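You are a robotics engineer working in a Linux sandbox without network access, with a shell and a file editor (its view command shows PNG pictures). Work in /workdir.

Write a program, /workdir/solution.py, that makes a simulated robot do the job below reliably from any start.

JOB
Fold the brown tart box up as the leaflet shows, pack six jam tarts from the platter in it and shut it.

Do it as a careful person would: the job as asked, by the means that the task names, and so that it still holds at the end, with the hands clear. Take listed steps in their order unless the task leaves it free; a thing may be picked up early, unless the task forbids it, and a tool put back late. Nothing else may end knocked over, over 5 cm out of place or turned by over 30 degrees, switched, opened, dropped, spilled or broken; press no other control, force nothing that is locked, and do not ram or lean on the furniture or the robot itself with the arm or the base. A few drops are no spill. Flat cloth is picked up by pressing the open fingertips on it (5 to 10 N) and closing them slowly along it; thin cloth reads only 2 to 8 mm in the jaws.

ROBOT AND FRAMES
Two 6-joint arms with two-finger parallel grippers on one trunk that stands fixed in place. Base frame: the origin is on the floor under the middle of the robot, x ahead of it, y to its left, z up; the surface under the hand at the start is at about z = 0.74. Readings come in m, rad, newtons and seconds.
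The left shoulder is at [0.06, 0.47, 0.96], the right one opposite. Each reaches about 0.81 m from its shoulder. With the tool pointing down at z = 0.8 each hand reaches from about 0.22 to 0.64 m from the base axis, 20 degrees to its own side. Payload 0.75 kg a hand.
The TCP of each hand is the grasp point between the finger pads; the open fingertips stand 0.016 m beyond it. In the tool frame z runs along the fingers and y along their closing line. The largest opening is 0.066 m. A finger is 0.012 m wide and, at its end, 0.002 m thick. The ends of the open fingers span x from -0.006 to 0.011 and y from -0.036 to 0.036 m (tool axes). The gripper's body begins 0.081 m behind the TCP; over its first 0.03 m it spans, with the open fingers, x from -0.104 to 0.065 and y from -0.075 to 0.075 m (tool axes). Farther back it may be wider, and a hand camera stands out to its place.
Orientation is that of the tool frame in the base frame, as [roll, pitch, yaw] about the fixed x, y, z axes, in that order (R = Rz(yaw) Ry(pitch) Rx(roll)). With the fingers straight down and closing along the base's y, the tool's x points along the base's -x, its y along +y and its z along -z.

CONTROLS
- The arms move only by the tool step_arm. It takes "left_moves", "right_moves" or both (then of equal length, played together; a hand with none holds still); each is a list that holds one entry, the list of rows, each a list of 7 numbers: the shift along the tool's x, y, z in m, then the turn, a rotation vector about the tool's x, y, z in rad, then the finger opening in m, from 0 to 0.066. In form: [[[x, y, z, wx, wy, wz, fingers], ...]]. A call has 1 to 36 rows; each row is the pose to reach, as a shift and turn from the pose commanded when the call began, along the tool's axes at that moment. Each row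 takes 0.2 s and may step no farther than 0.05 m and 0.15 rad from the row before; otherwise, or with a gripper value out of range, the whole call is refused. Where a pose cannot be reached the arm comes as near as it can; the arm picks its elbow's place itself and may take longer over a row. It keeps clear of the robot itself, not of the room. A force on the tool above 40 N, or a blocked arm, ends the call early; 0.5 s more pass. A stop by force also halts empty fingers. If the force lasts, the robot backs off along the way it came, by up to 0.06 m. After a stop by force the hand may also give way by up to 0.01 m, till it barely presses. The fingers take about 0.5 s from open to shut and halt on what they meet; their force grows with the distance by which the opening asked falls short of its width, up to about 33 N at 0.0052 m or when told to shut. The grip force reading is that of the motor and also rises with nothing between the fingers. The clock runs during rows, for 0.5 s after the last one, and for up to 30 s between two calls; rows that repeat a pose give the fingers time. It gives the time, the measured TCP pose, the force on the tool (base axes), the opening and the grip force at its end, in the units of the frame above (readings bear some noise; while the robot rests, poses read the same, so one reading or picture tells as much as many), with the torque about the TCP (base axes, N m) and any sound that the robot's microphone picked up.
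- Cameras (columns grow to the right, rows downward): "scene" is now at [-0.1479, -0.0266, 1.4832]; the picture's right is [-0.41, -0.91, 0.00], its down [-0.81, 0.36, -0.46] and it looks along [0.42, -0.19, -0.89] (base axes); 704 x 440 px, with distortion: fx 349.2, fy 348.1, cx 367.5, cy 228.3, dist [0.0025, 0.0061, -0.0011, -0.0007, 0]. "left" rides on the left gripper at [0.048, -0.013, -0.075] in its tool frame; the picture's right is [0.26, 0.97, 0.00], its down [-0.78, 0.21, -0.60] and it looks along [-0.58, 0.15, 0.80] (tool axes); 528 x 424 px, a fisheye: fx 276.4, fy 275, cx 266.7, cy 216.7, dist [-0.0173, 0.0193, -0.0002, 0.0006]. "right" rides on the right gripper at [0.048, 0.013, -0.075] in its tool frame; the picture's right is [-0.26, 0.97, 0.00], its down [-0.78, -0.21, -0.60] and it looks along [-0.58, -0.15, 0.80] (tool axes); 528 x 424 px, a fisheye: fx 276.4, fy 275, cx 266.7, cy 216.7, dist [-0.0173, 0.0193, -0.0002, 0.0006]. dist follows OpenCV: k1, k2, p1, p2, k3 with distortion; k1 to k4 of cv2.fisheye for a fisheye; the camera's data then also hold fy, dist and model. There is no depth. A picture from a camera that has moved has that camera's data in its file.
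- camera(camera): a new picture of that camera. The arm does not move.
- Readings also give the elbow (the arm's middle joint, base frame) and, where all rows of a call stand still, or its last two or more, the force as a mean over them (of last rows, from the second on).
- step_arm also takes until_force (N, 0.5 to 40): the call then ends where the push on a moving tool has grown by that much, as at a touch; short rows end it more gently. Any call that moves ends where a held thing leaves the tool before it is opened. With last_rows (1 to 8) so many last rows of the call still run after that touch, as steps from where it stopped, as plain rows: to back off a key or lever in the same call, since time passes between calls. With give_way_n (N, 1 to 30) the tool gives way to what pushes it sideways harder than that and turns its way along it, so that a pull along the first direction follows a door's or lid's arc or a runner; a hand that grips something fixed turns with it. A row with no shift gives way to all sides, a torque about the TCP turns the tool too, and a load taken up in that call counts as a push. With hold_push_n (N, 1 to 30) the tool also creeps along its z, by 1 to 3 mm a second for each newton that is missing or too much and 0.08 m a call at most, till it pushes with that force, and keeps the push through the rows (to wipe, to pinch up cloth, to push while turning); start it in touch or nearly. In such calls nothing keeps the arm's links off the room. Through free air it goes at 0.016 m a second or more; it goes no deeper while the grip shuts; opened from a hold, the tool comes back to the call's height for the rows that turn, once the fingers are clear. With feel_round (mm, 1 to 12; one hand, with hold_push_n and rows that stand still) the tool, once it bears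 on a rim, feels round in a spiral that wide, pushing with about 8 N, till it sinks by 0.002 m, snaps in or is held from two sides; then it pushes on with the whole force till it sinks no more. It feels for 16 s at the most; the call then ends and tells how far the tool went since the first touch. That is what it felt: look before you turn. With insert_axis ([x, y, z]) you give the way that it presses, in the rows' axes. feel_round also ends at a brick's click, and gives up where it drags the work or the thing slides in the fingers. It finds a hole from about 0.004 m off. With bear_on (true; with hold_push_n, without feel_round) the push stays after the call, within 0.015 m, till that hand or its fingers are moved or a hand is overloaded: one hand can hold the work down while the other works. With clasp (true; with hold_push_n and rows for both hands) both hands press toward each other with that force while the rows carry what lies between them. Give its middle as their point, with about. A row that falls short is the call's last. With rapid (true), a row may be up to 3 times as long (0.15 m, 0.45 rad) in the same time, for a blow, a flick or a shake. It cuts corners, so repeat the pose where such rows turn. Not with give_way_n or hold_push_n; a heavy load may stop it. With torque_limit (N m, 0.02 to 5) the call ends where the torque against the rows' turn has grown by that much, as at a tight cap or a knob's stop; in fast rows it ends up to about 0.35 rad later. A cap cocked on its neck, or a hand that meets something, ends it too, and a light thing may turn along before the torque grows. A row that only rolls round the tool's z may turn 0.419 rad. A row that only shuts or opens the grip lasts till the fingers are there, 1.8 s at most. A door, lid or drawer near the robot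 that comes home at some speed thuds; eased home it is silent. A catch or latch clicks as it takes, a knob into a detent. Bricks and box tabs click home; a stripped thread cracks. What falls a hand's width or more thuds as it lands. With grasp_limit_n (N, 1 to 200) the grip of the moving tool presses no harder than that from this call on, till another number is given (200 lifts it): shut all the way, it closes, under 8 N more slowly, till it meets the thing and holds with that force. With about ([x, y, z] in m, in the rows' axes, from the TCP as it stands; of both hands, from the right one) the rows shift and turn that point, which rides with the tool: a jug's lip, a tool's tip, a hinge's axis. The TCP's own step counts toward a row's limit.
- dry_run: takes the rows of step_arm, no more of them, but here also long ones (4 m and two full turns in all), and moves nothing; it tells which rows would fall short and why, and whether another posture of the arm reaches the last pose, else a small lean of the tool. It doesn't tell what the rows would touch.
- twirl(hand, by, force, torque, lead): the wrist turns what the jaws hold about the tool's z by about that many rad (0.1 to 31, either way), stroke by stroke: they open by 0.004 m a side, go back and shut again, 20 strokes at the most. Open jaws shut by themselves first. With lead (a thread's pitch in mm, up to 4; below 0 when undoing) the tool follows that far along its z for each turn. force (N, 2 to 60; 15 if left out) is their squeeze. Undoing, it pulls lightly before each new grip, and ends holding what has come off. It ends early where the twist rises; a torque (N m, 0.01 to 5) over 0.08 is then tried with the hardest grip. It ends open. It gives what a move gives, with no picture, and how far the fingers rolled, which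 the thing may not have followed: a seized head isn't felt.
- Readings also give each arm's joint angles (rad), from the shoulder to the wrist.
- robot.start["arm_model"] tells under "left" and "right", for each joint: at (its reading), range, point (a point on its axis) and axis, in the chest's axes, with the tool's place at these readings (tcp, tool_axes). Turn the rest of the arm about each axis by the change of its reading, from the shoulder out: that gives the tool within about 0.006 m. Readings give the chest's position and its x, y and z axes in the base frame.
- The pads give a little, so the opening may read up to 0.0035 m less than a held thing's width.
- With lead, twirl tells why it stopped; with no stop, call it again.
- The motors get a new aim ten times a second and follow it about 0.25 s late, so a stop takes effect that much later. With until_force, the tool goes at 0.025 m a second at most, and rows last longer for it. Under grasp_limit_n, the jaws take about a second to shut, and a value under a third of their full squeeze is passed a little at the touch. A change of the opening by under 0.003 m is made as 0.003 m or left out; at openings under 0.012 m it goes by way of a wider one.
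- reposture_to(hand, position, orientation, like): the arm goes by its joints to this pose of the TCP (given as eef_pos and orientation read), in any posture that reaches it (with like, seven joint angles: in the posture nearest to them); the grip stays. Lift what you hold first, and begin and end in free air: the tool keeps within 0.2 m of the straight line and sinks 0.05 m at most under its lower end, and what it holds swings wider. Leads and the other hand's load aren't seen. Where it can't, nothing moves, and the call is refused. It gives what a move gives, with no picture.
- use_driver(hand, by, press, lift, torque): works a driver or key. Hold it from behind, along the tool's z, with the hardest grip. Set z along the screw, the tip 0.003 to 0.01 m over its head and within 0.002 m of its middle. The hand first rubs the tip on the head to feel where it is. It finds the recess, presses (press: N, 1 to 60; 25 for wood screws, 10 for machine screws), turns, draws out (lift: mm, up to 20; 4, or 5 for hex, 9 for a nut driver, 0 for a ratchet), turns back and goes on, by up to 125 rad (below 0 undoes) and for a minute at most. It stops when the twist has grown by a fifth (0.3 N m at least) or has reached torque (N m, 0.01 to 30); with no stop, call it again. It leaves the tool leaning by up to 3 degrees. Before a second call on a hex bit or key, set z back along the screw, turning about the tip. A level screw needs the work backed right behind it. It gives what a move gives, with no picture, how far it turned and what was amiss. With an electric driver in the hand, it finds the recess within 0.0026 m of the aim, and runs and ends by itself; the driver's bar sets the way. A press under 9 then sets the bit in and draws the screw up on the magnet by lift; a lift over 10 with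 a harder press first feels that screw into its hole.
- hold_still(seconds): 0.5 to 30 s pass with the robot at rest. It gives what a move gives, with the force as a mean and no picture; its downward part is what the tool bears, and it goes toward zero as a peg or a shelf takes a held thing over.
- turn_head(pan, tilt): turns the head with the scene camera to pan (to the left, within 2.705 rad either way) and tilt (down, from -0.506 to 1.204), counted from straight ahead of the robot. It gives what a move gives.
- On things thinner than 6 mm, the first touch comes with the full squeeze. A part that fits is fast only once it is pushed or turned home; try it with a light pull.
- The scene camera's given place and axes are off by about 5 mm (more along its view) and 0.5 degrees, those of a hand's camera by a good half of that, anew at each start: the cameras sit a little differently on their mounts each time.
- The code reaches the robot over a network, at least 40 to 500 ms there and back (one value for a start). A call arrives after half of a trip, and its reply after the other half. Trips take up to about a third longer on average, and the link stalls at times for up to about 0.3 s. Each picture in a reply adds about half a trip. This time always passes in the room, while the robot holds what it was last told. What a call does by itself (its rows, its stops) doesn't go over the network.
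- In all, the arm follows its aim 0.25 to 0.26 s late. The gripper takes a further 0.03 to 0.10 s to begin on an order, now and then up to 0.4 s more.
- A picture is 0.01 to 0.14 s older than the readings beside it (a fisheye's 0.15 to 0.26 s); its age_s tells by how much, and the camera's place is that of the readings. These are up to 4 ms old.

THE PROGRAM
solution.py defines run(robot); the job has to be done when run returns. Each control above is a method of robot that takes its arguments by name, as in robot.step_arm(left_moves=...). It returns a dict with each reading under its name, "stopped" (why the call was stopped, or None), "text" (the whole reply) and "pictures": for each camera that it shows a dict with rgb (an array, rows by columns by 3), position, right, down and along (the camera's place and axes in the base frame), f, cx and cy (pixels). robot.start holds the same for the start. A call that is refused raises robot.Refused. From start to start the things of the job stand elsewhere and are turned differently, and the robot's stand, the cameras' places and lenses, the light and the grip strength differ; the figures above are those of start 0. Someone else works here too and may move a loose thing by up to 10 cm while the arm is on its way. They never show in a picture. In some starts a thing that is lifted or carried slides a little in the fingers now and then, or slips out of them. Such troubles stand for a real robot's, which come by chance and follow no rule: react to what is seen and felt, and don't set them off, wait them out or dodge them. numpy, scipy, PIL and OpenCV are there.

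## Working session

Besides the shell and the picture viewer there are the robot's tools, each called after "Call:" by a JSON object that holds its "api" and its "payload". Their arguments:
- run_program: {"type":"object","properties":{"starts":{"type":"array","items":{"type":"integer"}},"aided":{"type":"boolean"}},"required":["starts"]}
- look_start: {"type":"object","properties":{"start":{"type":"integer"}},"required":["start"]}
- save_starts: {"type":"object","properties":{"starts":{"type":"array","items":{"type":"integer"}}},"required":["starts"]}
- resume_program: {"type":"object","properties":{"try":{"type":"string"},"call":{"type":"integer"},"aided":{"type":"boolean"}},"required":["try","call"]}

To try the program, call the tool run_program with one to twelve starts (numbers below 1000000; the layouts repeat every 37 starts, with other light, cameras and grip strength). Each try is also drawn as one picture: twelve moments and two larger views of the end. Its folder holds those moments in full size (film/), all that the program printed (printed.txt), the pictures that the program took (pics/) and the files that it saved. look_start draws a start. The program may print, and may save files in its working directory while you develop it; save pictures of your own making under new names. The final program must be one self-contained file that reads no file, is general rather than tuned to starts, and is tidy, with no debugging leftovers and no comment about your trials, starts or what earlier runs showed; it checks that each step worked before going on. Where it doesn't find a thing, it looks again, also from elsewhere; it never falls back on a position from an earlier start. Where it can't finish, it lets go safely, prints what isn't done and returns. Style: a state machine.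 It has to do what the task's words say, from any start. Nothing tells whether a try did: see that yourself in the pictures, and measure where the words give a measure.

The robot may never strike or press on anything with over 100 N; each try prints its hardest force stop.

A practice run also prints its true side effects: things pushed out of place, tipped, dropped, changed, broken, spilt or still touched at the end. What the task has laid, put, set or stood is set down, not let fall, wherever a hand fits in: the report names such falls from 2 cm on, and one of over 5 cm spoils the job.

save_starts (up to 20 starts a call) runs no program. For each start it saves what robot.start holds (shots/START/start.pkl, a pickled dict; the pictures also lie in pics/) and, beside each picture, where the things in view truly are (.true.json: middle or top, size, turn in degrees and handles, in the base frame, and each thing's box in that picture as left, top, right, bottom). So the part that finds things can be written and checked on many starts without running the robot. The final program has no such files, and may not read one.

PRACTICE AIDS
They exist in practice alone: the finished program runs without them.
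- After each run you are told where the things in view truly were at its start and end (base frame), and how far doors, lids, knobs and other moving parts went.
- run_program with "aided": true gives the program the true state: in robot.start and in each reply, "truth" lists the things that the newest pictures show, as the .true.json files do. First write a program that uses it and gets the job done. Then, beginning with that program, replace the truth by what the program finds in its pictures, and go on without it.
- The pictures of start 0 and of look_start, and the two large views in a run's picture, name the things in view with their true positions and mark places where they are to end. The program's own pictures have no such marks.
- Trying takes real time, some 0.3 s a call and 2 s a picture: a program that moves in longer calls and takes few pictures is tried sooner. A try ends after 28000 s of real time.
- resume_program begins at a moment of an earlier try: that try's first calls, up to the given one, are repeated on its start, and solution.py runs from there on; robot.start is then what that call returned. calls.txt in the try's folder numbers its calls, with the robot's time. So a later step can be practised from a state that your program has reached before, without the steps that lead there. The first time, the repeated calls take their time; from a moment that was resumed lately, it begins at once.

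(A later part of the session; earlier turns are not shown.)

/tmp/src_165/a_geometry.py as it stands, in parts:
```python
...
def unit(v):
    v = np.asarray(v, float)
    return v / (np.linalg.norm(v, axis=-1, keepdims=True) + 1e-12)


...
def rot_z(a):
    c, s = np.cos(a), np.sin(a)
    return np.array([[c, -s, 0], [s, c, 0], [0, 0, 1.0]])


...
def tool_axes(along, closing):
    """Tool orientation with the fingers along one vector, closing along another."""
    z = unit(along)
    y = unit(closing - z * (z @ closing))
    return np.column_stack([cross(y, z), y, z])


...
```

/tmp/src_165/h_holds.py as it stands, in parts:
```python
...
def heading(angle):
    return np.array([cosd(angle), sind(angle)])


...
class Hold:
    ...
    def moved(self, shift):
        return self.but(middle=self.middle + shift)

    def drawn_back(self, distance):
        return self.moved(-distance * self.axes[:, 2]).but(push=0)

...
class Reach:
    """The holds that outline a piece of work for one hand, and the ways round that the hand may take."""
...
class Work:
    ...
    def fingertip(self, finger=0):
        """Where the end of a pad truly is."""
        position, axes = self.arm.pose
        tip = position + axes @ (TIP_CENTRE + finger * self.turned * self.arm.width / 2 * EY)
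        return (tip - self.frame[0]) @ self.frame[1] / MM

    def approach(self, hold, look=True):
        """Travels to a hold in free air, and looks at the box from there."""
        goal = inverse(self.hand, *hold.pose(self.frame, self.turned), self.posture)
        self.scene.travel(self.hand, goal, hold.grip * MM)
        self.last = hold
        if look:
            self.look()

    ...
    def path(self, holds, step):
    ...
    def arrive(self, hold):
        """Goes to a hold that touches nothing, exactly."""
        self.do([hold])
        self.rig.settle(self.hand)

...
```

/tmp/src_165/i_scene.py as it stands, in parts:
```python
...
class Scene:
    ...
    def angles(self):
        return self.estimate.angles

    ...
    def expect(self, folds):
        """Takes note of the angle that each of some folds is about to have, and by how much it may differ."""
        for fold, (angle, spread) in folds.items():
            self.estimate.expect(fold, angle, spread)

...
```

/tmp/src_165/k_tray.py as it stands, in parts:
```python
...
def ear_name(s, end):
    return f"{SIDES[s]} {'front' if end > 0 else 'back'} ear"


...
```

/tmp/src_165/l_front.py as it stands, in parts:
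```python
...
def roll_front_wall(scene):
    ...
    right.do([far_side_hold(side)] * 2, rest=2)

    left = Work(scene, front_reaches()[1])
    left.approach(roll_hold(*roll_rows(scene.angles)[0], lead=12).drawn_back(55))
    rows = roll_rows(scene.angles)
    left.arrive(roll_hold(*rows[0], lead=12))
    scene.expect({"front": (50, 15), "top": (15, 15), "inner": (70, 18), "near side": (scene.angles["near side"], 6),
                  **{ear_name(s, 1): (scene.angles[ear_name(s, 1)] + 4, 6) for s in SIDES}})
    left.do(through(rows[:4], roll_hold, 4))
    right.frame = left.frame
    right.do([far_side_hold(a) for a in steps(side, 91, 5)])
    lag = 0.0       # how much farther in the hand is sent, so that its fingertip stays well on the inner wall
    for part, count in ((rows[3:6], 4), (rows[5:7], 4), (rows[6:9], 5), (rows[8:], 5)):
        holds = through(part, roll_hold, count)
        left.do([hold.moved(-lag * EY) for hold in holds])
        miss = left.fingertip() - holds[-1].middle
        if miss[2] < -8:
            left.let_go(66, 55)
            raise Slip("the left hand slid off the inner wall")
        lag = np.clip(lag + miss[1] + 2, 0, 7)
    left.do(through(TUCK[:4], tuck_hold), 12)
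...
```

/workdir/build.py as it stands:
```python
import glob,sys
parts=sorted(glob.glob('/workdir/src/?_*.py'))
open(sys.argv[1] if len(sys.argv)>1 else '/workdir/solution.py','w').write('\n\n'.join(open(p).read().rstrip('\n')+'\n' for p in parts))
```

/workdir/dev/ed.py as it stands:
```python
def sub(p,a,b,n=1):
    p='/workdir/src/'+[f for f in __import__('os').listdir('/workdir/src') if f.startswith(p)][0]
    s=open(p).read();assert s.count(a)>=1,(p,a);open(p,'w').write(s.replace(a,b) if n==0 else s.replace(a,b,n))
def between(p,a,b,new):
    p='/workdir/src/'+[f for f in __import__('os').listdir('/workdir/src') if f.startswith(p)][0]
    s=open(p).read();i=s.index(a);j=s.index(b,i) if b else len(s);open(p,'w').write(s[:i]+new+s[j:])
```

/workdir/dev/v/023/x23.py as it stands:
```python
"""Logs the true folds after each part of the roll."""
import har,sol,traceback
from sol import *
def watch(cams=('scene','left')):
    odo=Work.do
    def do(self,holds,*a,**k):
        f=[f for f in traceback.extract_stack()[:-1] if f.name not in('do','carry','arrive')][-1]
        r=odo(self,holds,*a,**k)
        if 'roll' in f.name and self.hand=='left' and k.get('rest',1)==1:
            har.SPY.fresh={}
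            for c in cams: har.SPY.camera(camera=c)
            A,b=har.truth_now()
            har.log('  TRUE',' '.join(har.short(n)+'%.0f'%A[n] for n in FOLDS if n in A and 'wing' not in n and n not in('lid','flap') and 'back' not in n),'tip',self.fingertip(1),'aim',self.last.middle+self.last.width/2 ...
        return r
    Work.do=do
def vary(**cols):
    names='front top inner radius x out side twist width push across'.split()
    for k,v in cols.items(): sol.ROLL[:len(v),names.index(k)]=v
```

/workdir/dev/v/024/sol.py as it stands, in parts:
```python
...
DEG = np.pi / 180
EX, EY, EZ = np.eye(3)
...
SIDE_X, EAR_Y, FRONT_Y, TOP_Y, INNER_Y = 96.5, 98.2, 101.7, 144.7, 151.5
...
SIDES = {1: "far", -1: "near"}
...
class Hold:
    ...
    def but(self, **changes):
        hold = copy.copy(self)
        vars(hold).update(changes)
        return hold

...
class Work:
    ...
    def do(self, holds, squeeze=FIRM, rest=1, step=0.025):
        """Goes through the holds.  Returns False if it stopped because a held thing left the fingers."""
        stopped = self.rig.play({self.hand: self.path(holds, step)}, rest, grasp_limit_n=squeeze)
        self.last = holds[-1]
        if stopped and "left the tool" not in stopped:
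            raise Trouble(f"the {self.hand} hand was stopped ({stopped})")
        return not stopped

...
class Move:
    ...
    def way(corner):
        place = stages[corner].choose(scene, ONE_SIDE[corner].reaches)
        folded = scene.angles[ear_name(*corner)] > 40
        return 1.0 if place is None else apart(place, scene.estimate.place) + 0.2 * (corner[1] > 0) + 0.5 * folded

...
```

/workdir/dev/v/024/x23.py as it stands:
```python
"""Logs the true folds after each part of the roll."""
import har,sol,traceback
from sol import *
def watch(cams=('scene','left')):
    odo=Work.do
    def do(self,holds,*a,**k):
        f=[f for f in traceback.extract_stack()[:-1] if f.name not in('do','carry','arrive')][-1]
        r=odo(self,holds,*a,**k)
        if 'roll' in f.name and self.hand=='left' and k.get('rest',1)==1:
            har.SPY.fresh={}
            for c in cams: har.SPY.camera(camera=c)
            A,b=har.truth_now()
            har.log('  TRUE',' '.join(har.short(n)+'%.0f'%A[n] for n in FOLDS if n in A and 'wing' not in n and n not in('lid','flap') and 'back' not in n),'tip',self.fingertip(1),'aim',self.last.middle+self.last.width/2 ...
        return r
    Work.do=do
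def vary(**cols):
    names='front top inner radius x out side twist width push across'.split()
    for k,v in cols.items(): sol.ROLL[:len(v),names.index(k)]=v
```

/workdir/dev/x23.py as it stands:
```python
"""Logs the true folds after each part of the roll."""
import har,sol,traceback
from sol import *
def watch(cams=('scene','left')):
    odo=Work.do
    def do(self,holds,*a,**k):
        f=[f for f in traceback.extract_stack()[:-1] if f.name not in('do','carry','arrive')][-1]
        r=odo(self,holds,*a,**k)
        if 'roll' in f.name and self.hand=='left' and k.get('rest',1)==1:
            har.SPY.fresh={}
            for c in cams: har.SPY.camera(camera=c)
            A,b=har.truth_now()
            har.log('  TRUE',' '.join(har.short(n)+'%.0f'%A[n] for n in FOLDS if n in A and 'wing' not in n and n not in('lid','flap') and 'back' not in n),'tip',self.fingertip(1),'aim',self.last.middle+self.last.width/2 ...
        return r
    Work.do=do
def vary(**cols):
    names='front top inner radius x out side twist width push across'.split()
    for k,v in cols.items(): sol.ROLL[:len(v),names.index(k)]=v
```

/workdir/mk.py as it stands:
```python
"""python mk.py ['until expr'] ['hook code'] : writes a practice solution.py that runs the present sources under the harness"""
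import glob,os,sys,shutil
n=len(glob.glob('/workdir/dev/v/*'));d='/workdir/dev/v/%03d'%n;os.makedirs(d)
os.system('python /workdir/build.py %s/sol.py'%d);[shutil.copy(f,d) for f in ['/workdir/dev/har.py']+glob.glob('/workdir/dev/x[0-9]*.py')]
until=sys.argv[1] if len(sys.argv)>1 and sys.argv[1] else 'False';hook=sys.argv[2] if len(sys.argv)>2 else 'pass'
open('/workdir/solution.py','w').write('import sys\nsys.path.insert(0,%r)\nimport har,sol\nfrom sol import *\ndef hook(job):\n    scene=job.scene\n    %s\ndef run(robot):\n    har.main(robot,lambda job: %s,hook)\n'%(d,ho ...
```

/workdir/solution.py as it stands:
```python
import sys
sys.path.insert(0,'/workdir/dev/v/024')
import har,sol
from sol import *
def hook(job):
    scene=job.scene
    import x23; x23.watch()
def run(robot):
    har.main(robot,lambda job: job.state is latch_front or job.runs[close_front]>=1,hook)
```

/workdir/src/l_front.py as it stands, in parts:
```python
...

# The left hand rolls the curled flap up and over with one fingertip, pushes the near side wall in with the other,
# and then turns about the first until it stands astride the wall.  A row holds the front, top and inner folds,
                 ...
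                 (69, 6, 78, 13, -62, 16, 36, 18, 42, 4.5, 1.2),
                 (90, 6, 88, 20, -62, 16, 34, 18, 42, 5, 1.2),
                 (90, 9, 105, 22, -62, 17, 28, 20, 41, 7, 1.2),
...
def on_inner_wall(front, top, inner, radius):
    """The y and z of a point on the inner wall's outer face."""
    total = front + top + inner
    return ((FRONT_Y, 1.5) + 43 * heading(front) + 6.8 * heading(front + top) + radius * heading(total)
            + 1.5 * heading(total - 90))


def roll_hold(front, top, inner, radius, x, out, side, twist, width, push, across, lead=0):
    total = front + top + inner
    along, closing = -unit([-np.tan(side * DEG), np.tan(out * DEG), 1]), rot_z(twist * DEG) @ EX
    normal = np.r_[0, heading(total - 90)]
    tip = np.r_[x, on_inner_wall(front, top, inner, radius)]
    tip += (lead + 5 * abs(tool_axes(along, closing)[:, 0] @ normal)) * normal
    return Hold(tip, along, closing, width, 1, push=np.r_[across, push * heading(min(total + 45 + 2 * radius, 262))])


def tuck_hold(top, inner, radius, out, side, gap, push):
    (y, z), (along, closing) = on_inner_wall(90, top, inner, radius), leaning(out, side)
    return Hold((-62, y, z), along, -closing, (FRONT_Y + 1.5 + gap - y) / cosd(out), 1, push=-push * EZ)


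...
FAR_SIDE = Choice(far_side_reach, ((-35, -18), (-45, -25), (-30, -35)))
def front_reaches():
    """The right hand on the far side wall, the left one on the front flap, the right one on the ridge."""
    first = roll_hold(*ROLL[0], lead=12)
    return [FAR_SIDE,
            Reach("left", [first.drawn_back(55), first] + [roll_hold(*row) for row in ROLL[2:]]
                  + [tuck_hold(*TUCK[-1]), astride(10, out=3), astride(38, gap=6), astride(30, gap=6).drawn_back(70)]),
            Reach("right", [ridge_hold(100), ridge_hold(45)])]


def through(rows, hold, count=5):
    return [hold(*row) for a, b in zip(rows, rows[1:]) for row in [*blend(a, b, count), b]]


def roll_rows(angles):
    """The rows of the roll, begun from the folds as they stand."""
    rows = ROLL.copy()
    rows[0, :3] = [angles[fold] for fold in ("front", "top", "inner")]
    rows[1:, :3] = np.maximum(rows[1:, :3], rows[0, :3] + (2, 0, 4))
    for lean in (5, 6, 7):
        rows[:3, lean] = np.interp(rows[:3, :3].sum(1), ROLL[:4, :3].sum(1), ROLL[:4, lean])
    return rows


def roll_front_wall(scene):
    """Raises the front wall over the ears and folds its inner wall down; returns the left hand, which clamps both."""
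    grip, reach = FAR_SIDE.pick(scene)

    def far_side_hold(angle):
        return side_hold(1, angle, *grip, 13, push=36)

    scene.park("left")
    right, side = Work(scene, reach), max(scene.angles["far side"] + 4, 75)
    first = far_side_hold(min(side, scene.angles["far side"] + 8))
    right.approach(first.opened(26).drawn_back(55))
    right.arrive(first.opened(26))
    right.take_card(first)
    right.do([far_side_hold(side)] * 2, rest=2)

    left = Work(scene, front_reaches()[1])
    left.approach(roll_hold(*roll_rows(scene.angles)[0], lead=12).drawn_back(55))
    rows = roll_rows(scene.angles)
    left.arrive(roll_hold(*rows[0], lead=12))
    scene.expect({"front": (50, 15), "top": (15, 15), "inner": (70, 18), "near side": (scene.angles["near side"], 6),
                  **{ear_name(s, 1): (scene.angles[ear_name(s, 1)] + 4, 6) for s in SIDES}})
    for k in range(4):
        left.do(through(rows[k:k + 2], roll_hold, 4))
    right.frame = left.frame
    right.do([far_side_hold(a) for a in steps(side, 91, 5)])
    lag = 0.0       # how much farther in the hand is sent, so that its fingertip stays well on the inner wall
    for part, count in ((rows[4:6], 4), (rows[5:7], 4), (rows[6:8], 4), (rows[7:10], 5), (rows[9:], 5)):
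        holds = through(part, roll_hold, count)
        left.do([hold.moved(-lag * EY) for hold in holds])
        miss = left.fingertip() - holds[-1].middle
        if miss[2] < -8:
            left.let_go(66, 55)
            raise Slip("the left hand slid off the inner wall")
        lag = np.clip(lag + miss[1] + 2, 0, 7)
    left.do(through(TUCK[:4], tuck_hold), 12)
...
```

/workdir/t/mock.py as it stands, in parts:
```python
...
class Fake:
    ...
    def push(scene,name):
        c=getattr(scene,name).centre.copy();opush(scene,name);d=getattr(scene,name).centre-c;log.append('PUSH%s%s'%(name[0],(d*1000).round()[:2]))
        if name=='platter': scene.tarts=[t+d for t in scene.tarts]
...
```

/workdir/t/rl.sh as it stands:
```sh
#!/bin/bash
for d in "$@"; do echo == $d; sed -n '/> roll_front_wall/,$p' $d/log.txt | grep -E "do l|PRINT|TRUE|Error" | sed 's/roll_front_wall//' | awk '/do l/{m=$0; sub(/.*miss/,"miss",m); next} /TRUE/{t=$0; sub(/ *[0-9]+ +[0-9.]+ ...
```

Call:
{"api": "resume_program", "payload": {"try": "166_start91", "call": 391, "aided": true}}

```text
start 91: the program ran to its end; ended at 599 s after 47 calls; force stops 0; side effects: none; picture: runs/168_start91/film.png
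truly, at the start (base frame, m): brown tart box middle [0.438, -0.087, 0.741], turned 179.0 degrees; jam tart middle [0.363, 0.246, 0.761], turned 160.0 degrees; brown tart box inside top [0.438, -0.089, 0.743], turned 179.0 degrees; jam tart middle [0.557, 0.246, 0.761], turned 162.0 degrees; jam tart middle [0.482, 0.208, 0.761], turned 120.0 degrees; jam tart middle [0.524, 0.322, 0.761], turned 150.0 degrees; jam tart middle [0.441, 0.285, 0.761], turned 137.0 degrees; jam tart middle [0.398, 0.167, 0.761], turned -163.0 degrees; brown tart box right side middle [0.32, -0.085, 0.741], turned to 0.0 degrees (shut 90.0, open 0.0); brown tart box right front ear middle [0.322, 0.04, 0.741], turned to 0.0 degrees (shut 90.0, open 0.0); platter middle [0.461, 0.245, 0.745], turned 116.0 degrees; brown tart box right back ear middle [0.318, -0.208, 0.741], turned to 0.0 degrees (shut 90.0, open 0.0); brown tart box front wall middle [0.44, 0.036, 0.741], turned to -0.0 degrees (shut 90.0, open 0.0); brown tart box wall top middle [0.44, 0.061, 0.741], turned to 0.0 degrees (shut 90.0, open 0.0); brown tart box inner wall middle [0.441, 0.085, 0.741], turned to 0.0 degrees (shut 90.0, open 0.0); brown tart box back wall middle [0.436, -0.21, 0.741], turned to -0.0 degrees (shut 90.0, open 0.0)
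truly, at the end (base frame, m): brown tart box middle [0.414, -0.194, 0.741], turned 172.0 degrees; jam tart middle [0.363, 0.246, 0.761], turned 160.0 degrees; brown tart box inside top [0.414, -0.196, 0.743], turned 172.0 degrees; jam tart middle [0.557, 0.246, 0.761], turned 162.0 degrees; jam tart middle [0.441, 0.285, 0.761], turned 137.0 degrees; jam tart middle [0.398, 0.167, 0.761], turned -163.0 degrees; brown tart box left back ear middle [0.48, -0.304, 0.77], turned to 86.8 degrees (shut 90.0, open 0.0); brown tart box left side middle [0.517, -0.208, 0.762], turned to 70.3 degrees (shut 90.0, open 0.0); brown tart box back wall middle [0.397, -0.314, 0.75], turned to 24.3 degrees (shut 90.0, open 0.0); brown tart box right front ear middle [0.35, -0.074, 0.77], turned to 64.0 degrees (shut 90.0, open 0.0); brown tart box left lid wing middle [0.489, -0.44, 0.797], turned to 0.0 degrees (shut 90.0, open 0.0); brown tart box right side middle [0.312, -0.179, 0.762], turned to 71.3 degrees (shut 90.0, open 0.0); brown tart box left front ear middle [0.51, -0.096, 0.77], turned to 62.8 degrees (shut 90.0, open 0.0); brown tart box lid middle [0.382, -0.422, 0.796], turned to -1.7 degrees (shut 90.0, open 0.0); brown tart box inner wall middle [0.435, -0.042, 0.778], turned to 58.5 degrees (shut 90.0, open 0.0); brown tart box right back ear middle [0.321, -0.282, 0.77], turned to 85.7 degrees (shut 90.0, open 0.0)
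truly, parts that move: brown tart box right side turns from 90 (shut) to 0 (open) degrees: 0 at the start, 0 to 85.5 on the way, 71.3 at the end; brown tart box right front ear turns from 90 (shut) to 0 (open) degrees: 0 at the start, 0 to 80.3 on the way, 64 at the end; brown tart box right back ear turns from 90 (shut) to 0 (open) degrees: 0 at the start, 0 to 85.7 on the way, 85.7 at the end; brown tart box front wall turns from 90 (shut) to 0 (open) degrees: -0 at the start, -0 to 46.8 on the way, 18.9 at the end; brown tart box wall top turns from 90 (shut) to 0 (open) degrees: 0 at the start, 0 to 8.2 on the way, 0.1 at the end; brown tart box inner wall turns from 90 (shut) to 0 (open) degrees: 0 at the start, 0 to 104.9 on the way, 58.5 at the end; brown tart box back wall turns from 90 (shut) to 0 (open) degrees: -0 at the start, -0 to 25 on the way, 24.3 at the end; brown tart box left front ear turns from 90 (shut) to 0 (open) degrees: 62.1 at the start, 62.1 to 85.8 on the way, 62.8 at the end
Trying again, as the left hand slid off the inner wall.
```

```bash
cd /workdir; N=16 t/rl.sh runs/168_*
```

```text
== runs/168_start91
 fro13 top1 inn58 fs74 ffe62 ns71 nfe64 tip [-66.1 168.   10.2]  miss [ 0.  -0.8 -0.8] w 65.7/66 sq 0 F [-2.  2.  1.]
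 fro28 top1 inn58 fs74 ffe62 ns71 nfe64 tip [-64.  153.3  27.6]  miss [ 2.2  3.4 -1.5] w 65.7/66 sq 0 F [ 3.  0. -3.]
 fro38 top6 inn90 fs74 ns71 nfe64 tip [-66.9 127.7  49.2]  miss [-0.9 -4.2  3.7] w 65.9/66 sq 1 F [-2.  7.  2.]
 fro47 top7 inn96 fs74 ffe73 ns71 nfe76 tip [-67.3 105.6  54.9]  miss [-2.4 -4.5  2.5] w 65.9/66 sq 1 F [-2.  7.  3.]
 fro46 top7 inn97 fs74 ffe72 ns71 nfe75 tip [-67.5 106.6  55.1]  miss [-2.6 -2.1 -0.2] w 65.9/66 sq 1 F [-2.  6.  3.]
 fro40 top8 inn105 fs90 ffe86 ns85 nfe80 tip [-69.1 100.1  54.3]  miss [-7.3 -7.7 -1. ] w 42.0/42 sq 1 F [-3.  2.  2.]
 fro19 top0 inn59 fs90 ffe82 ns86 nfe70 tip [-68.   84.1  45.9]  miss [-5.9  3.4 -7.8] w 41.8/42 sq 0 F [-5.  6.  1.]
 fro19 top0 inn59 fs90 ffe82 ns84 nfe66 tip [-66.5  73.7  38.4]  miss [-4.9  0.6 -8.7] w 41.8/41 sq 0 F [-5.  6.  2.]
 433  592.0 PRINT Trying again, as the left hand slid off the inner wall.
```

```bash
cd /workdir && cp dev/src_165/l_front.py src/l_front.py && python - <<'EOF'
import sys;sys.path.insert(0,'/workdir/dev')
from ed import *
between('l','# The left hand rolls','                 (90, 6, 88, 20','''# The left hand gets one fingertip in behind the curled flap and pushes the front wall up against the ears.  A row
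# holds the front fold, how far the fingertip reaches past the wall's top, the hand's lean outward and sideways, its
# twist, and the push.
LIFT = np.array([(13, 0, 37, 3, 2, 0), (27, 0, 35, 8, 5, 1.5), (35, 11, 32, 9, 7, 3), (60, 12, 24, 20, 13, 5),
                 (84, 10, 16, 28, 18, 5)])
# It climbs onto the inner wall, pushes the near side wall in with the other finger, and then turns about the first
# until it stands astride the wall.  A row holds the front, top and inner folds, the fingertip's radius on the inner
# wall and its x, the leans, the twist, the opening, the push on the inner wall and the push across the box.
ROLL = np.array([(70, 6, 76, 10, -65, 16, 34, 18, 66, 4, 0),
                 (71, 6, 76, 10, -62, 16, 36, 18, 42, 4, 1.2),
''')
between('l','def roll_hold(','def tuck_hold','''def roll_axes(out, side, twist):
    return -unit([-np.tan(side * DEG), np.tan(out * DEG), 1]), rot_z(twist * DEG) @ EX


def lift_hold(front, depth, out, side, twist, push, lead=0):
    back = lead + 6.5 + depth * max(0, np.tan((front + out - 90) * DEG))
    tip = (FRONT_Y, 1.5) + 50 * heading(front) - depth * heading(90 - out) + back * heading(-out)
    return Hold(np.r_[-66, tip], *roll_axes(out, side, twist), 66, 1, push=np.r_[0, push * heading(180)])


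def roll_hold(front, top, inner, radius, x, out, side, twist, width, push, across):
    total, (along, closing) = front + top + inner, roll_axes(out, side, twist)
    normal = np.r_[0, heading(total - 90)]
    tip = np.r_[x, on_inner_wall(front, top, inner, radius)]
    tip += 5 * abs(tool_axes(along, closing)[:, 0] @ normal) * normal
    return Hold(tip, along, closing, width, 1, push=np.r_[across, push * heading(min(total + 78, 262))])


''')
sub('l','''    first = roll_hold(*ROLL[0], lead=12)
    return [FAR_SIDE,
            Reach("left", [first.drawn_back(55), first] + [roll_hold(*row) for row in ROLL[2:]]
''','''    first = lift_start(LIFT[0])
    return [FAR_SIDE,
            Reach("left", [first.drawn_back(55), first, lift_hold(*LIFT[2])] + [roll_hold(*row) for row in ROLL]
''')
between('l','def roll_rows','def roll_front_wall','''def lift_rows(front):
    """The rows of the lift, begun from the front fold as it stands."""
    first = [np.interp(front, LIFT[:, 0], column) for column in LIFT.T]
    return [first] + [row for row in LIFT if row[0] > first[0] + 2]


''')
sub('l','def roll_hold(','''def lift_start(row):
    return lift_hold(*row).moved(12 * EY).but(push=0)


def roll_hold(''')
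sub('l','push, lead=0):\n    back = lead + 6.5','push):\n    back = 6.5')
between('l','    left.approach(roll_hold(','    scene.expect({"front": (50','''    left.approach(lift_start(lift_rows(scene.angles["front"])[0]).drawn_back(55))
    rows = lift_rows(scene.angles["front"])
    left.arrive(lift_start(rows[0]))
''')
sub('l','''    left.do(through(rows[:4], roll_hold, 4))
''','''    for k in range(len(rows) - 1):
        left.do(through(rows[k:k + 2], lift_hold, 4))
''')
sub('l','''    lag = 0.0 ''','''    left.do([roll_hold(*ROLL[0])], step=0.004)
    lag = 0.0 ''')
sub('l','((rows[3:6], 4), (rows[5:7], 4), (rows[6:9], 5), (rows[8:], 5))','((ROLL[:3], 4), (ROLL[2:4], 4), (ROLL[3:6], 5), (ROLL[5:], 5))')
EOF
python mk.py "job.state is latch_front or job.runs[close_front]>=1" "import x23; x23.watch()"
```

```text
/workdir/dev/v/025
```

Call:
{"api": "resume_program", "payload": {"try": "166_start91", "call": 391, "aided": true}}

```text
start 91: the program ran to its end; ended at 599 s after 45 calls; force stops 0; side effects: none; picture: runs/169_start91/film.png
truly, at the start (base frame, m): brown tart box middle [0.438, -0.087, 0.741], turned 179.0 degrees; jam tart middle [0.363, 0.246, 0.761], turned 160.0 degrees; brown tart box inside top [0.438, -0.089, 0.743], turned 179.0 degrees; jam tart middle [0.557, 0.246, 0.761], turned 162.0 degrees; jam tart middle [0.482, 0.208, 0.761], turned 120.0 degrees; jam tart middle [0.524, 0.322, 0.761], turned 150.0 degrees; jam tart middle [0.441, 0.285, 0.761], turned 137.0 degrees; jam tart middle [0.398, 0.167, 0.761], turned -163.0 degrees; brown tart box right side middle [0.32, -0.085, 0.741], turned to 0.0 degrees (shut 90.0, open 0.0); brown tart box right front ear middle [0.322, 0.04, 0.741], turned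 to 0.0 degrees (shut 90.0, open 0.0); platter middle [0.461, 0.245, 0.745], turned 116.0 degrees; brown tart box right back ear middle [0.318, -0.208, 0.741], turned to 0.0 degrees (shut 90.0, open 0.0); brown tart box front wall middle [0.44, 0.036, 0.741], turned to -0.0 degrees (shut 90.0, open 0.0); brown tart box wall top middle [0.44, 0.061, 0.741], turned to 0.0 degrees (shut 90.0, open 0.0); brown tart box inner wall middle [0.441, 0.085, 0.741], turned to 0.0 degrees (shut 90.0, open 0.0); brown tart box back wall middle [0.436, -0.21, 0.741], turned to -0.0 degrees (shut 90.0, open 0.0)
truly, at the end (base frame, m): brown tart box middle [0.419, -0.208, 0.741], turned 173.0 degrees; jam tart middle [0.363, 0.246, 0.761], turned 160.0 degrees; brown tart box inside top [0.419, -0.209, 0.743], turned 173.0 degrees; jam tart middle [0.557, 0.246, 0.761], turned 162.0 degrees; jam tart middle [0.482, 0.208, 0.761], turned 120.0 degrees; jam tart middle [0.524, 0.322, 0.761], turned 150.0 degrees; brown tart box left back ear middle [0.488, -0.316, 0.77], turned to 86.8 degrees (shut 90.0, open 0.0); brown tart box left side middle [0.522, -0.22, 0.762], turned to 70.1 degrees (shut 90.0, open 0.0); brown tart box back wall middle [0.405, -0.328, 0.75], turned to 24.0 degrees (shut 90.0, open 0.0); brown tart box right front ear middle [0.353, -0.092, 0.77], turned to 70.8 degrees (shut 90.0, open 0.0); brown tart box left lid wing middle [0.501, -0.452, 0.796], turned to 0.0 degrees (shut 90.0, open 0.0); brown tart box inner wall middle [0.434, -0.08, 0.799], turned to 58.7 degrees (shut 90.0, open 0.0); brown tart box left front ear middle [0.511, -0.11, 0.77], turned to 70.2 degrees (shut 90.0, open 0.0); brown tart box lid middle [0.393, -0.437, 0.795], turned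 to -1.9 degrees (shut 90.0, open 0.0); leaflet middle [0.708, -0.205, 0.873], turned -102.0 degrees; brown tart box right back ear middle [0.328, -0.298, 0.77], turned to 85.7 degrees (shut 90.0, open 0.0)
truly, parts that move: brown tart box right side turns from 90 (shut) to 0 (open) degrees: 0 at the start, 0 to 84.5 on the way, 71 at the end; brown tart box right front ear turns from 90 (shut) to 0 (open) degrees: 0 at the start, 0 to 90.2 on the way, 70.8 at the end; brown tart box right back ear turns from 90 (shut) to 0 (open) degrees: 0 at the start, 0 to 85.7 on the way, 85.7 at the end; brown tart box front wall turns from 90 (shut) to 0 (open) degrees: -0 at the start, -0 to 90.6 on the way, 48 at the end; brown tart box wall top turns from 90 (shut) to 0 (open) degrees: 0 at the start, 0 to 1.8 on the way, 1.5 at the end; brown tart box inner wall turns from 90 (shut) to 0 (open) degrees: 0 at the start, 0 to 58.8 on the way, 58.7 at the end; brown tart box back wall turns from 90 (shut) to 0 (open) degrees: -0 at the start, -0 to 25 on the way, 24 at the end; brown tart box left front ear turns from 90 (shut) to 0 (open) degrees: 62.1 at the start, 62.1 to 90 on the way, 70.2 at the end
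Trying again, as the left hand slid off the inner wall.
```

```bash
cd /workdir; N=16 t/rl.sh runs/169_*
```

```text
== runs/169_start91
 fro13 top1 inn58 fs74 ffe62 ns71 nfe64 tip [-66.9 166.4   8.1]  miss [-0.7 -1.2 -0.7] w 65.7/66 sq 0 F [-3.  2.  2.]
 fro24 top1 inn58 fs74 ffe62 ns71 nfe64 tip [-65.1 154.   18.4]  miss [ 1.   2.3 -2. ] w 65.7/66 sq 0 F [ 3. -1. -4.]
 fro29 top2 inn59 fs74 ffe62 ns71 nfe64 tip [-63.2 149.2  16.6]  miss [ 3.3  6.3 -0.4] w 65.1/66 sq 0 F [-7. 13.  5.]
 fro62 top2 inn59 fs74 ffe80 ns66 nfe76 tip [-61.7 128.5  36. ]  miss [4.5 0.4 4.8] w 65.9/66 sq 1 F [-3. 10.  5.]
 fro81 top2 inn59 fs74 ffe86 ns66 nfe85 tip [-63.1 113.9  39. ]  miss [ 3.   1.7 -0.3] w 65.9/66 sq 1 F [-1.  8.  1.]
 fro78 top2 inn59 fs91 ffe89 ns66 nfe84 tip [-63.1 116.5  44.4]  miss [  2.    6.3 -10. ] w 65.9/66 sq 1 F [ 2. -1. -3.]
 fro91 top2 inn59 fs92 ffe90 ns84 nfe90 tip [-65.1  91.2  39.7]  miss [ -3.1  10.2 -13.9] w 42.0/42 sq 1 F [-12.  17.   6.]
 431  591.5 PRINT Trying again, as the left hand slid off the inner wall.
```

```bash
cd /workdir && sed -i 's|sub(/aim.\*/,"",t)|sub(/aim \\[[^]]*\\]/,"box",t)|' t/rl.sh && N=16 t/rl.sh runs/169_* | cut -c1-120 && python - <<'EOF'
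import sys;sys.path.insert(0,'/workdir/dev')
from ed import *
between('l','LIFT = np.array','# It climbs','''LIFT = np.array([(13, 0, 37, 3, 2, 0), (32, 0, 35, 8, 5, 1.5), (44, 12, 30, 12, 8, 4), (62, 13, 24, 20, 13, 4),
                 (84, 10, 16, 28, 18, 4)])
''')
sub('l','''    left.do([roll_hold(*ROLL[0])], step=0.004)
''','''    for depth in (-10, -15, -20):
        if left.fingertip(1)[2] < 55:
            left.do([lift_hold(84, depth, 16, 32, 18, 2)], step=0.004)
    left.do([roll_hold(*ROLL[0])], step=0.004)
''')
EOF
python mk.py "job.state is latch_front or job.runs[close_front]>=1" "import x23; x23.watch()"
```

```text
== runs/169_start91
 fro13 top1 inn58 fs74 ffe62 ns71 nfe64 tip [-66.9 166.4   8.1] box [-2.2 -2.9  0.4  0. ] miss [-0.7 -1.2 -0.7] w 65.7/6
 fro24 top1 inn58 fs74 ffe62 ns71 nfe64 tip [-65.1 154.   18.4] box [-2.2 -2.9  0.4  1. ] miss [ 1.   2.3 -2. ] w 65.7/6
 fro29 top2 inn59 fs74 ffe62 ns71 nfe64 tip [-63.2 149.2  16.6] box [-2.2 -3.9  0.4  0. ] miss [ 3.3  6.3 -0.4] w 65.1/6
 fro62 top2 inn59 fs74 ffe80 ns66 nfe76 tip [-61.7 128.5  36. ] box [-1.2 -4.9  0.4  0. ] miss [4.5 0.4 4.8] w 65.9/66 s
 fro81 top2 inn59 fs74 ffe86 ns66 nfe85 tip [-63.1 113.9  39. ] box [-2.2 -5.9  0.4  0. ] miss [ 3.   1.7 -0.3] w 65.9/6
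 fro78 top2 inn59 fs91 ffe89 ns66 nfe84 tip [-63.1 116.5  44.4] box [-1.2 -5.9  1.4  1. ] miss [  2.    6.3 -10. ] w 65.
 fro91 top2 inn59 fs92 ffe90 ns84 nfe90 tip [-65.1  91.2  39.7] box [  1.8 -17.9   3.4   0. ] miss [ -3.1  10.2 -13.9] w
 431  591.5 PRINT Trying again, as the left hand slid off the inner wall.
/workdir/dev/v/026
```

Call:
{"api": "resume_program", "payload": {"try": "166_start91", "call": 391, "aided": true}}

```text
start 91: the program ran to its end; ended at 620 s after 62 calls; force stops 0; side effects: tart box front is still touched; tart box inner is still touched; picture: runs/170_start91/film.png
truly, at the start (base frame, m): brown tart box middle [0.438, -0.087, 0.741], turned 179.0 degrees; jam tart middle [0.363, 0.246, 0.761], turned 160.0 degrees; brown tart box inside top [0.438, -0.089, 0.743], turned 179.0 degrees; jam tart middle [0.557, 0.246, 0.761], turned 162.0 degrees; jam tart middle [0.482, 0.208, 0.761], turned 120.0 degrees; jam tart middle [0.524, 0.322, 0.761], turned 150.0 degrees; jam tart middle [0.441, 0.285, 0.761], turned 137.0 degrees; jam tart middle [0.398, 0.167, 0.761], turned -163.0 degrees; brown tart box right side middle [0.32, -0.085, 0.741], turned to 0.0 degrees (shut 90.0, open 0.0); brown tart box right front ear middle [0.322, 0.04, 0.741], turned to 0.0 degrees (shut 90.0, open 0.0); platter middle [0.461, 0.245, 0.745], turned 116.0 degrees; brown tart box right back ear middle [0.318, -0.208, 0.741], turned to 0.0 degrees (shut 90.0, open 0.0); brown tart box front wall middle [0.44, 0.036, 0.741], turned to -0.0 degrees (shut 90.0, open 0.0); brown tart box wall top middle [0.44, 0.061, 0.741], turned to 0.0 degrees (shut 90.0, open 0.0); brown tart box inner wall middle [0.441, 0.085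, 0.741], turned to 0.0 degrees (shut 90.0, open 0.0); brown tart box back wall middle [0.436, -0.21, 0.741], turned to -0.0 degrees (shut 90.0, open 0.0)
truly, at the end (base frame, m): brown tart box middle [0.423, -0.201, 0.742], turned 172.0 degrees; jam tart middle [0.363, 0.246, 0.761], turned 160.0 degrees; brown tart box inside top [0.423, -0.203, 0.743], turned 172.0 degrees; jam tart middle [0.557, 0.246, 0.761], turned 162.0 degrees; jam tart middle [0.482, 0.208, 0.761], turned 120.0 degrees; jam tart middle [0.524, 0.322, 0.761], turned 150.0 degrees; jam tart middle [0.398, 0.167, 0.761], turned -163.0 degrees; brown tart box wall top middle [0.437, -0.101, 0.788], turned to 7.1 degrees (shut 90.0, open 0.0); brown tart box left back ear middle [0.48, -0.31, 0.762], turned to 86.8 degrees (shut 90.0, open 0.0); brown tart box inner wall middle [0.436, -0.112, 0.773], turned to 142.4 degrees (shut 90.0, open 0.0); brown tart box front wall middle [0.437, -0.101, 0.763], turned to 90.7 degrees (shut 90.0, open 0.0); brown tart box left side middle [0.518, -0.215, 0.763], turned to 91.2 degrees (shut 90.0, open 0.0); brown tart box right side middle [0.328, -0.188, 0.763], turned to 91.0 degrees (shut 90.0, open 0.0); brown tart box back wall middle [0.406, -0.321, 0.75], turned to 23.7 degrees (shut 90.0, open 0.0); brown tart box left front ear middle [0.505, -0.114, 0.762], turned to 90.1 degrees (shut 90.0, open 0.0); brown tart box right back ear middle [0.338, -0.29, 0.762], turned to 85.7 degrees (shut 90.0, open 0.0)
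truly, parts that move: brown tart box right side turns from 90 (shut) to 0 (open) degrees: 0 at the start, 0 to 91.3 on the way, 91 at the end; brown tart box right front ear turns from 90 (shut) to 0 (open) degrees: 0 at the start, 0 to 91.9 on the way, 90.1 at the end; brown tart box right back ear turns from 90 (shut) to 0 (open) degrees: 0 at the start, 0 to 85.7 on the way, 85.7 at the end; brown tart box front wall turns from 90 (shut) to 0 (open) degrees: -0 at the start, -0 to 90.7 on the way, 90.7 at the end; brown tart box wall top turns from 90 (shut) to 0 (open) degrees: 0 at the start, -0.8 to 8.2 on the way, 7.1 at the end; brown tart box inner wall turns from 90 (shut) to 0 (open) degrees: 0 at the start, 0 to 142.6 on the way, 142.4 at the end; brown tart box back wall turns from 90 (shut) to 0 (open) degrees: -0 at the start, -0 to 25 on the way, 23.7 at the end; brown tart box left front ear turns from 90 (shut) to 0 (open) degrees: 62.1 at the start, 62.1 to 90.1 on the way, 90.1 at the end
```

```bash
cd /workdir; N=20 t/rl.sh runs/170_*
```

```text
== runs/170_start91
 fro13 top1 inn58 fs74 ffe62 ns71 nfe64 tip [-66.6 166.6   7.8] box [-1.6 -2.6 -0.4  0. ] miss [-0.5 -1.  -1.1] w 65.7/66 sq 0 F [-2.  2.  1.]
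 fro24 top1 inn58 fs75 ffe62 ns71 nfe64 tip [-66.4 153.7  20. ] box [-1.6 -2.6 -0.4  1. ] miss [-0.2  4.  -3.9] w 65.7/66 sq 0 F [ 2.  1. -4.]
 fro30 top1 inn58 fs74 ffe62 ns71 nfe64 tip [-66.  144.9  20.4] box [-0.6 -8.6  1.6  0. ] miss [ 0.5  7.2 -1.6] w 65.1/66 sq 0 F [-8. 15.  6.]
 fro43 top1 inn58 fs74 ffe70 ns69 nfe66 tip [-65.2 132.3  29.6] box [  0.4 -13.6   2.6   0. ] miss [ 1.2  6.  -1.2] w 65.5/66 sq 0 F [-8. 15.  6.]
 fro72 top1 inn58 fs74 ffe83 ns66 nfe81 tip [-64.1 111.3  43.6] box [  0.4 -13.6   2.6   0. ] miss [ 2.  -0.9  4.2] w 65.9/66 sq 1 F [-3.  9.  5.]
 fro55 top2 inn63 fs90 ffe87 ns66 nfe72 tip [-67.  113.1  59.6] box [  0.4 -13.6   2.6   0. ] miss [-0.9 -1.   0.2] w 65.7/66 sq 1 F [ 3. -2. -2.]
 fro52 top4 inn82 fs90 ffe87 ns66 nfe70 tip [-66.3 107.7  54.1] box [  0.4 -13.6   2.6   0. ] miss [-1.2 -2.2 -0.3] w 65.7/66 sq 1 F [-2.  6.  4.]
 fro71 top7 inn97 fs90 ffe89 ns89 nfe88 tip [-63.7  82.2  52.1] box [  0.4 -13.6   2.6   0. ] miss [-2.   1.3 -1.8] w 42.6/42 sq 1 F [-6.  8.  5.]
 fro77 top8 inn109 fs91 ffe89 ns89 nfe89 tip [-61.8  74.5  46.6] box [  0.4 -13.6   2.6   0. ] miss [-0.5 -1.  -0.6] w 42.6/41 sq 1 F [-3.  3.  6.]
 fro67 top8 inn105 fs91 ffe88 ns83 nfe86 tip [-61.5  78.2  48.1] box [  0.4 -13.6   2.6   0. ] miss [0.6 1.  3.2] w 65.9/66 sq 1 F [ 3. -3.  3.]
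 fro68 top8 inn109 fs91 ffe89 ns86 nfe88 tip [-62.4  74.4  46.4] box [  0.4 -13.6   2.6   0. ] miss [-0.5 -1.8  3.8] w 34.4/34 sq 1 F [-3.  4.  7.]
 fro76 top6 inn118 fs91 ffe89 ns91 nfe91 tip [-61.7  71.7  40.5] box [  0.4 -13.6   2.6   0. ] miss [  0.4 -12.6  16.8] w 30.4/10 sq 12 F [-2.  2. 13.]
 fro84 top-1 inn131 fs91 ffe89 ns91 nfe89 tip [-61.4  77.9  40. ] box [  0.4 -12.6   1.6   0. ] miss [  0.6 -12.1  13. ] w 18.9/0 sq 33 F [ 2. -2. 10.]
 fro91 top7 inn143 fs91 ffe90 ns91 nfe90 tip [-61.3  82.9  39.5] box [ -0.6 -11.6   1.6   0. ] miss [  0.7 -11.6  13.1] w 9.9/0 sq 32 F [ 2. -4. 10.]
```

```bash
cd /workdir && cp src/l_front.py dev/l_front_lift.py && cp dev/src_165/l_front.py src/l_front.py && python - <<'EOF'
import sys;sys.path.insert(0,'/workdir/dev')
from ed import *
between('l','ROLL = np.array([','                 (90, 6, 88, 20','''ROLL = np.array([(15, 1, 57, 8, -66, 37, 6, 2, 66, 0, 0),
                 (19, 3, 72, 7, -66, 33, 12, 6, 66, 2.3, 0),
                 (32, 5, 82, 6, -66, 28, 20, 11, 66, 5, 0),
                 (55, 6, 86, 6, -66, 22, 28, 15, 66, 7, 0),
                 (78, 6, 82, 8, -65, 16, 34, 18, 66, 5, 0),
                 (79, 6, 82, 9, -62, 16, 36, 18, 42, 4.5, 1.2),
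''')
sub('l','min(total + 78, 262)','min(total + 50 + 1.6 * radius, 262)')
sub('l','''    left.do(through(rows[:4], roll_hold, 4))
''','''    for k in range(4):
        left.do(through(rows[k:k + 2], roll_hold, 4))
''')
sub('l','((rows[3:6], 4), (rows[5:7], 4), (rows[6:9], 5), (rows[8:], 5))','((rows[4:6], 4), (rows[5:7], 4), (rows[6:8], 4), (rows[7:10], 5), (rows[9:], 5))')
EOF
python mk.py "job.state is latch_front or job.runs[close_front]>=1" "import x23; x23.watch()"
```

```text
/workdir/dev/v/027
```

Call:
{"api": "resume_program", "payload": {"try": "166_start91", "call": 391, "aided": true}}

```text
start 91: the program ran to its end; ended at 601 s after 48 calls; force stops 0; side effects: none; picture: runs/171_start91/film.png
truly, at the start (base frame, m): brown tart box middle [0.438, -0.087, 0.741], turned 179.0 degrees; jam tart middle [0.363, 0.246, 0.761], turned 160.0 degrees; brown tart box inside top [0.438, -0.089, 0.743], turned 179.0 degrees; jam tart middle [0.557, 0.246, 0.761], turned 162.0 degrees; jam tart middle [0.482, 0.208, 0.761], turned 120.0 degrees; jam tart middle [0.524, 0.322, 0.761], turned 150.0 degrees; jam tart middle [0.441, 0.285, 0.761], turned 137.0 degrees; jam tart middle [0.398, 0.167, 0.761], turned -163.0 degrees; brown tart box right side middle [0.32, -0.085, 0.741], turned to 0.0 degrees (shut 90.0, open 0.0); brown tart box right front ear middle [0.322, 0.04, 0.741], turned to 0.0 degrees (shut 90.0, open 0.0); platter middle [0.461, 0.245, 0.745], turned 116.0 degrees; brown tart box right back ear middle [0.318, -0.208, 0.741], turned to 0.0 degrees (shut 90.0, open 0.0); brown tart box front wall middle [0.44, 0.036, 0.741], turned to -0.0 degrees (shut 90.0, open 0.0); brown tart box wall top middle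 [0.44, 0.061, 0.741], turned to 0.0 degrees (shut 90.0, open 0.0); brown tart box inner wall middle [0.441, 0.085, 0.741], turned to 0.0 degrees (shut 90.0, open 0.0); brown tart box back wall middle [0.436, -0.21, 0.741], turned to -0.0 degrees (shut 90.0, open 0.0)
truly, at the end (base frame, m): brown tart box middle [0.416, -0.194, 0.741], turned 171.0 degrees; jam tart middle [0.363, 0.246, 0.761], turned 160.0 degrees; brown tart box inside top [0.415, -0.196, 0.743], turned 171.0 degrees; jam tart middle [0.557, 0.246, 0.761], turned 162.0 degrees; jam tart middle [0.441, 0.285, 0.761], turned 137.0 degrees; jam tart middle [0.398, 0.167, 0.761], turned -163.0 degrees; brown tart box left back ear middle [0.48, -0.305, 0.77], turned to 86.8 degrees (shut 90.0, open 0.0); brown tart box left side middle [0.518, -0.21, 0.762], turned to 70.3 degrees (shut 90.0, open 0.0); brown tart box back wall middle [0.397, -0.314, 0.75], turned to 23.7 degrees (shut 90.0, open 0.0); brown tart box right front ear middle [0.354, -0.073, 0.77], turned to 63.9 degrees (shut 90.0, open 0.0); brown tart box left lid wing middle [0.487, -0.442, 0.796], turned to 0.0 degrees (shut 90.0, open 0.0); brown tart box right side middle [0.314, -0.178, 0.762], turned to 71.2 degrees (shut 90.0, open 0.0); brown tart box inner wall middle [0.439, -0.049, 0.786], turned to 59.2 degrees (shut 90.0, open 0.0); brown tart box left front ear middle [0.513, -0.098, 0.77], turned to 62.7 degrees (shut 90.0, open 0.0); brown tart box lid middle [0.38, -0.422, 0.795], turned to -1.8 degrees (shut 90.0, open 0.0); brown tart box right back ear middle [0.321, -0.281, 0.77], turned to 85.4 degrees (shut 90.0, open 0.0)
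truly, parts that move: brown tart box right side turns from 90 (shut) to 0 (open) degrees: 0 at the start, 0 to 89.9 on the way, 71.2 at the end; brown tart box right front ear turns from 90 (shut) to 0 (open) degrees: 0 at the start, 0 to 86.7 on the way, 63.9 at the end; brown tart box right back ear turns from 90 (shut) to 0 (open) degrees: 0 at the start, 0 to 85.7 on the way, 85.4 at the end; brown tart box front wall turns from 90 (shut) to 0 (open) degrees: -0 at the start, -0 to 57.7 on the way, 28 at the end; brown tart box wall top turns from 90 (shut) to 0 (open) degrees: 0 at the start, 0 to 8 on the way, 0.1 at the end; brown tart box inner wall turns from 90 (shut) to 0 (open) degrees: 0 at the start, 0 to 100.4 on the way, 59.2 at the end; brown tart box back wall turns from 90 (shut) to 0 (open) degrees: -0 at the start, -0 to 25 on the way, 23.7 at the end; brown tart box left front ear turns from 90 (shut) to 0 (open) degrees: 62.1 at the start, 62.1 to 87.5 on the way, 62.7 at the end
Trying again, as the left hand slid off the inner wall.
```

```bash
cd /workdir; N=20 t/rl.sh runs/171_*
```

```text
== runs/171_start91
 fro13 top1 inn58 fs74 ffe62 ns71 nfe64 tip [-66.5 169.6  13.8] box [-2.2 -3.3 -0.2  0. ] miss [-0.3 -0.6 -0.9] w 65.7/66 sq 0 F [-2.  2.  2.]
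 fro25 top1 inn58 fs74 ffe62 ns71 nfe64 tip [-64.5 155.   25.8] box [-2.2 -3.3 -0.2  0. ] miss [1.6 1.3 0.3] w 65.7/66 sq 1 F [ 0.  2. -3.]
 fro34 top5 inn79 fs74 ffe64 ns71 nfe64 tip [-64.3 143.8  37.6] box [-2.2 -3.3  0.8  0. ] miss [ 1.8 -0.5  2.1] w 65.9/66 sq 1 F [-0.  5. -0.]
 fro47 top6 inn88 fs74 ffe73 ns69 nfe70 tip [-66.3 123.2  48.6] box [-2.2 -4.3  0.8  0. ] miss [-0.3 -2.5  1.2] w 65.9/66 sq 1 F [-1.  7.  3.]
 fro58 top6 inn90 fs74 ffe78 ns69 nfe79 tip [-63.9 106.7  53.2] box [-2.2 -4.3  0.8  0. ] miss [ 1.2  2.5 -1.5] w 65.9/66 sq 1 F [-3.  8.  5.]
 fro53 top8 inn100 fs90 ffe87 ns89 nfe87 tip [-66.3  99.6  52.6] box [-2.2 -4.3  0.8  0. ] miss [-4.6 -2.7 -2.6] w 42.4/42 sq 2 F [-4.  4.  2.]
 fro29 top0 inn59 fs90 ffe85 ns90 nfe84 tip [-65.4  81.7  46.9] box [-2.2 -4.3  0.8  0. ] miss [-3.5  1.  -6.8] w 42.0/42 sq 1 F [-5.  7.  3.]
 fro28 top0 inn59 fs90 ffe85 ns84 nfe75 tip [-66.6  75.6  37.5] box [-2.2 -4.3  0.8  0. ] miss [-5.1 -0.1 -9.5] w 42.0/41 sq 0 F [-4.  5.  2.]
 434  594.3 PRINT Trying again, as the left hand slid off the inner wall.
```

```bash
cd /workdir && cp dev/src_165/l_front.py src/l_front.py && python - <<'EOF'
import sys;sys.path.insert(0,'/workdir/dev')
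from ed import *
sub('l','# The left hand rolls','''# The left hand first pushes the front wall up against the ears, with one finger behind it, so that it springs back
# only half way.  A row holds the front fold, how far the fingertip reaches down past the wall's top, the hand's
# lean outward and sideways, its twist, and the push.
LIFT = np.array([(19, 8, 25, 2, 2, 0.5), (28, 8, 25, 6, 4, 2), (42, 9, 25, 12, 7, 3.5), (62, 11, 22, 16, 10, 4),
                 (88, 11, 16, 20, 12, 4)])
# The left hand rolls''')
between('l','def roll_hold(','    normal = np.r_','''def roll_axes(out, side, twist):
    return -unit([-np.tan(side * DEG), np.tan(out * DEG), 1]), rot_z(twist * DEG) @ EX


def lift_hold(front, depth, out, side, twist, push):
    behind = 6.5 + depth * np.tan(max(20, front + out - 90) * DEG)
    tip = (FRONT_Y, 1.5) + 50 * heading(front) - depth * heading(90 - out) + behind * heading(-out)
    return Hold(np.r_[-60, tip], *roll_axes(out, side, twist), 66, 1, push=np.r_[0, push * heading(front + 100)])


def lift_holds(front):
    """The holds of the lift, from before the front wall as it stands."""
    rows = [[np.interp(front + 4, LIFT[:, 0], column) for column in LIFT.T]]
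    rows += [row for row in LIFT if row[0] > rows[0][0] + 2]
    return [lift_hold(*rows[0]).moved(22 * EY).but(push=0)] + through(rows, lift_hold, 4)


def roll_hold(front, top, inner, radius, x, out, side, twist, width, push, across, lead=0):
    total, (along, closing) = front + top + inner, roll_axes(out, side, twist)
''')
sub('l','''    first = roll_hold(*ROLL[0], lead=12)
    return [FAR_SIDE,
            Reach("left", [first.drawn_back(55), first] + [roll_hold(*row) for row in ROLL[2:]]
''','''    first = lift_holds(15)[0]
    return [FAR_SIDE,
            Reach("left", [first.drawn_back(65), first] + [roll_hold(*row) for row in ROLL[2:]]
''')
sub('l','def roll_front_wall','''def lift_front_wall(scene, left):
    left.approach(lift_holds(scene.angles["front"])[0].drawn_back(65))
    holds = lift_holds(scene.angles["front"])
    left.arrive(holds[0])
    scene.expect({"front": (42, 9), "near side": (scene.angles["near side"], 3),
                  **{ear_name(s, 1): (scene.angles[ear_name(s, 1)] + 4, 5) for s in SIDES}})
    for k in range(0, len(holds), 6):
        left.do(holds[k + 1:k + 7], step=0.008)
    clear = lift_hold(40, 0, 25, 16, 8, 0).moved(12 * EY)
    left.do([lift_hold(*LIFT[-2]).but(push=0), clear, clear.drawn_back(50)], rest=0, step=0.012)


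def roll_front_wall''')
sub('l','for k in range(0, len(holds), 6)','for k in range(0, len(holds) - 1, 6)')
sub('l','''    left.approach(roll_hold(''','''    if scene.angles["front"] < 36:
        lift_front_wall(scene, left)
    left.approach(roll_hold(''')
EOF
sed -i "s/if 'roll' in f.name and/if ('roll' in f.name or 'lift_f' in f.name) and/" dev/x23.py
python mk.py "job.state is latch_front or job.runs[close_front]>=1" "import x23; x23.watch()"
```

```text
/workdir/dev/v/028
```

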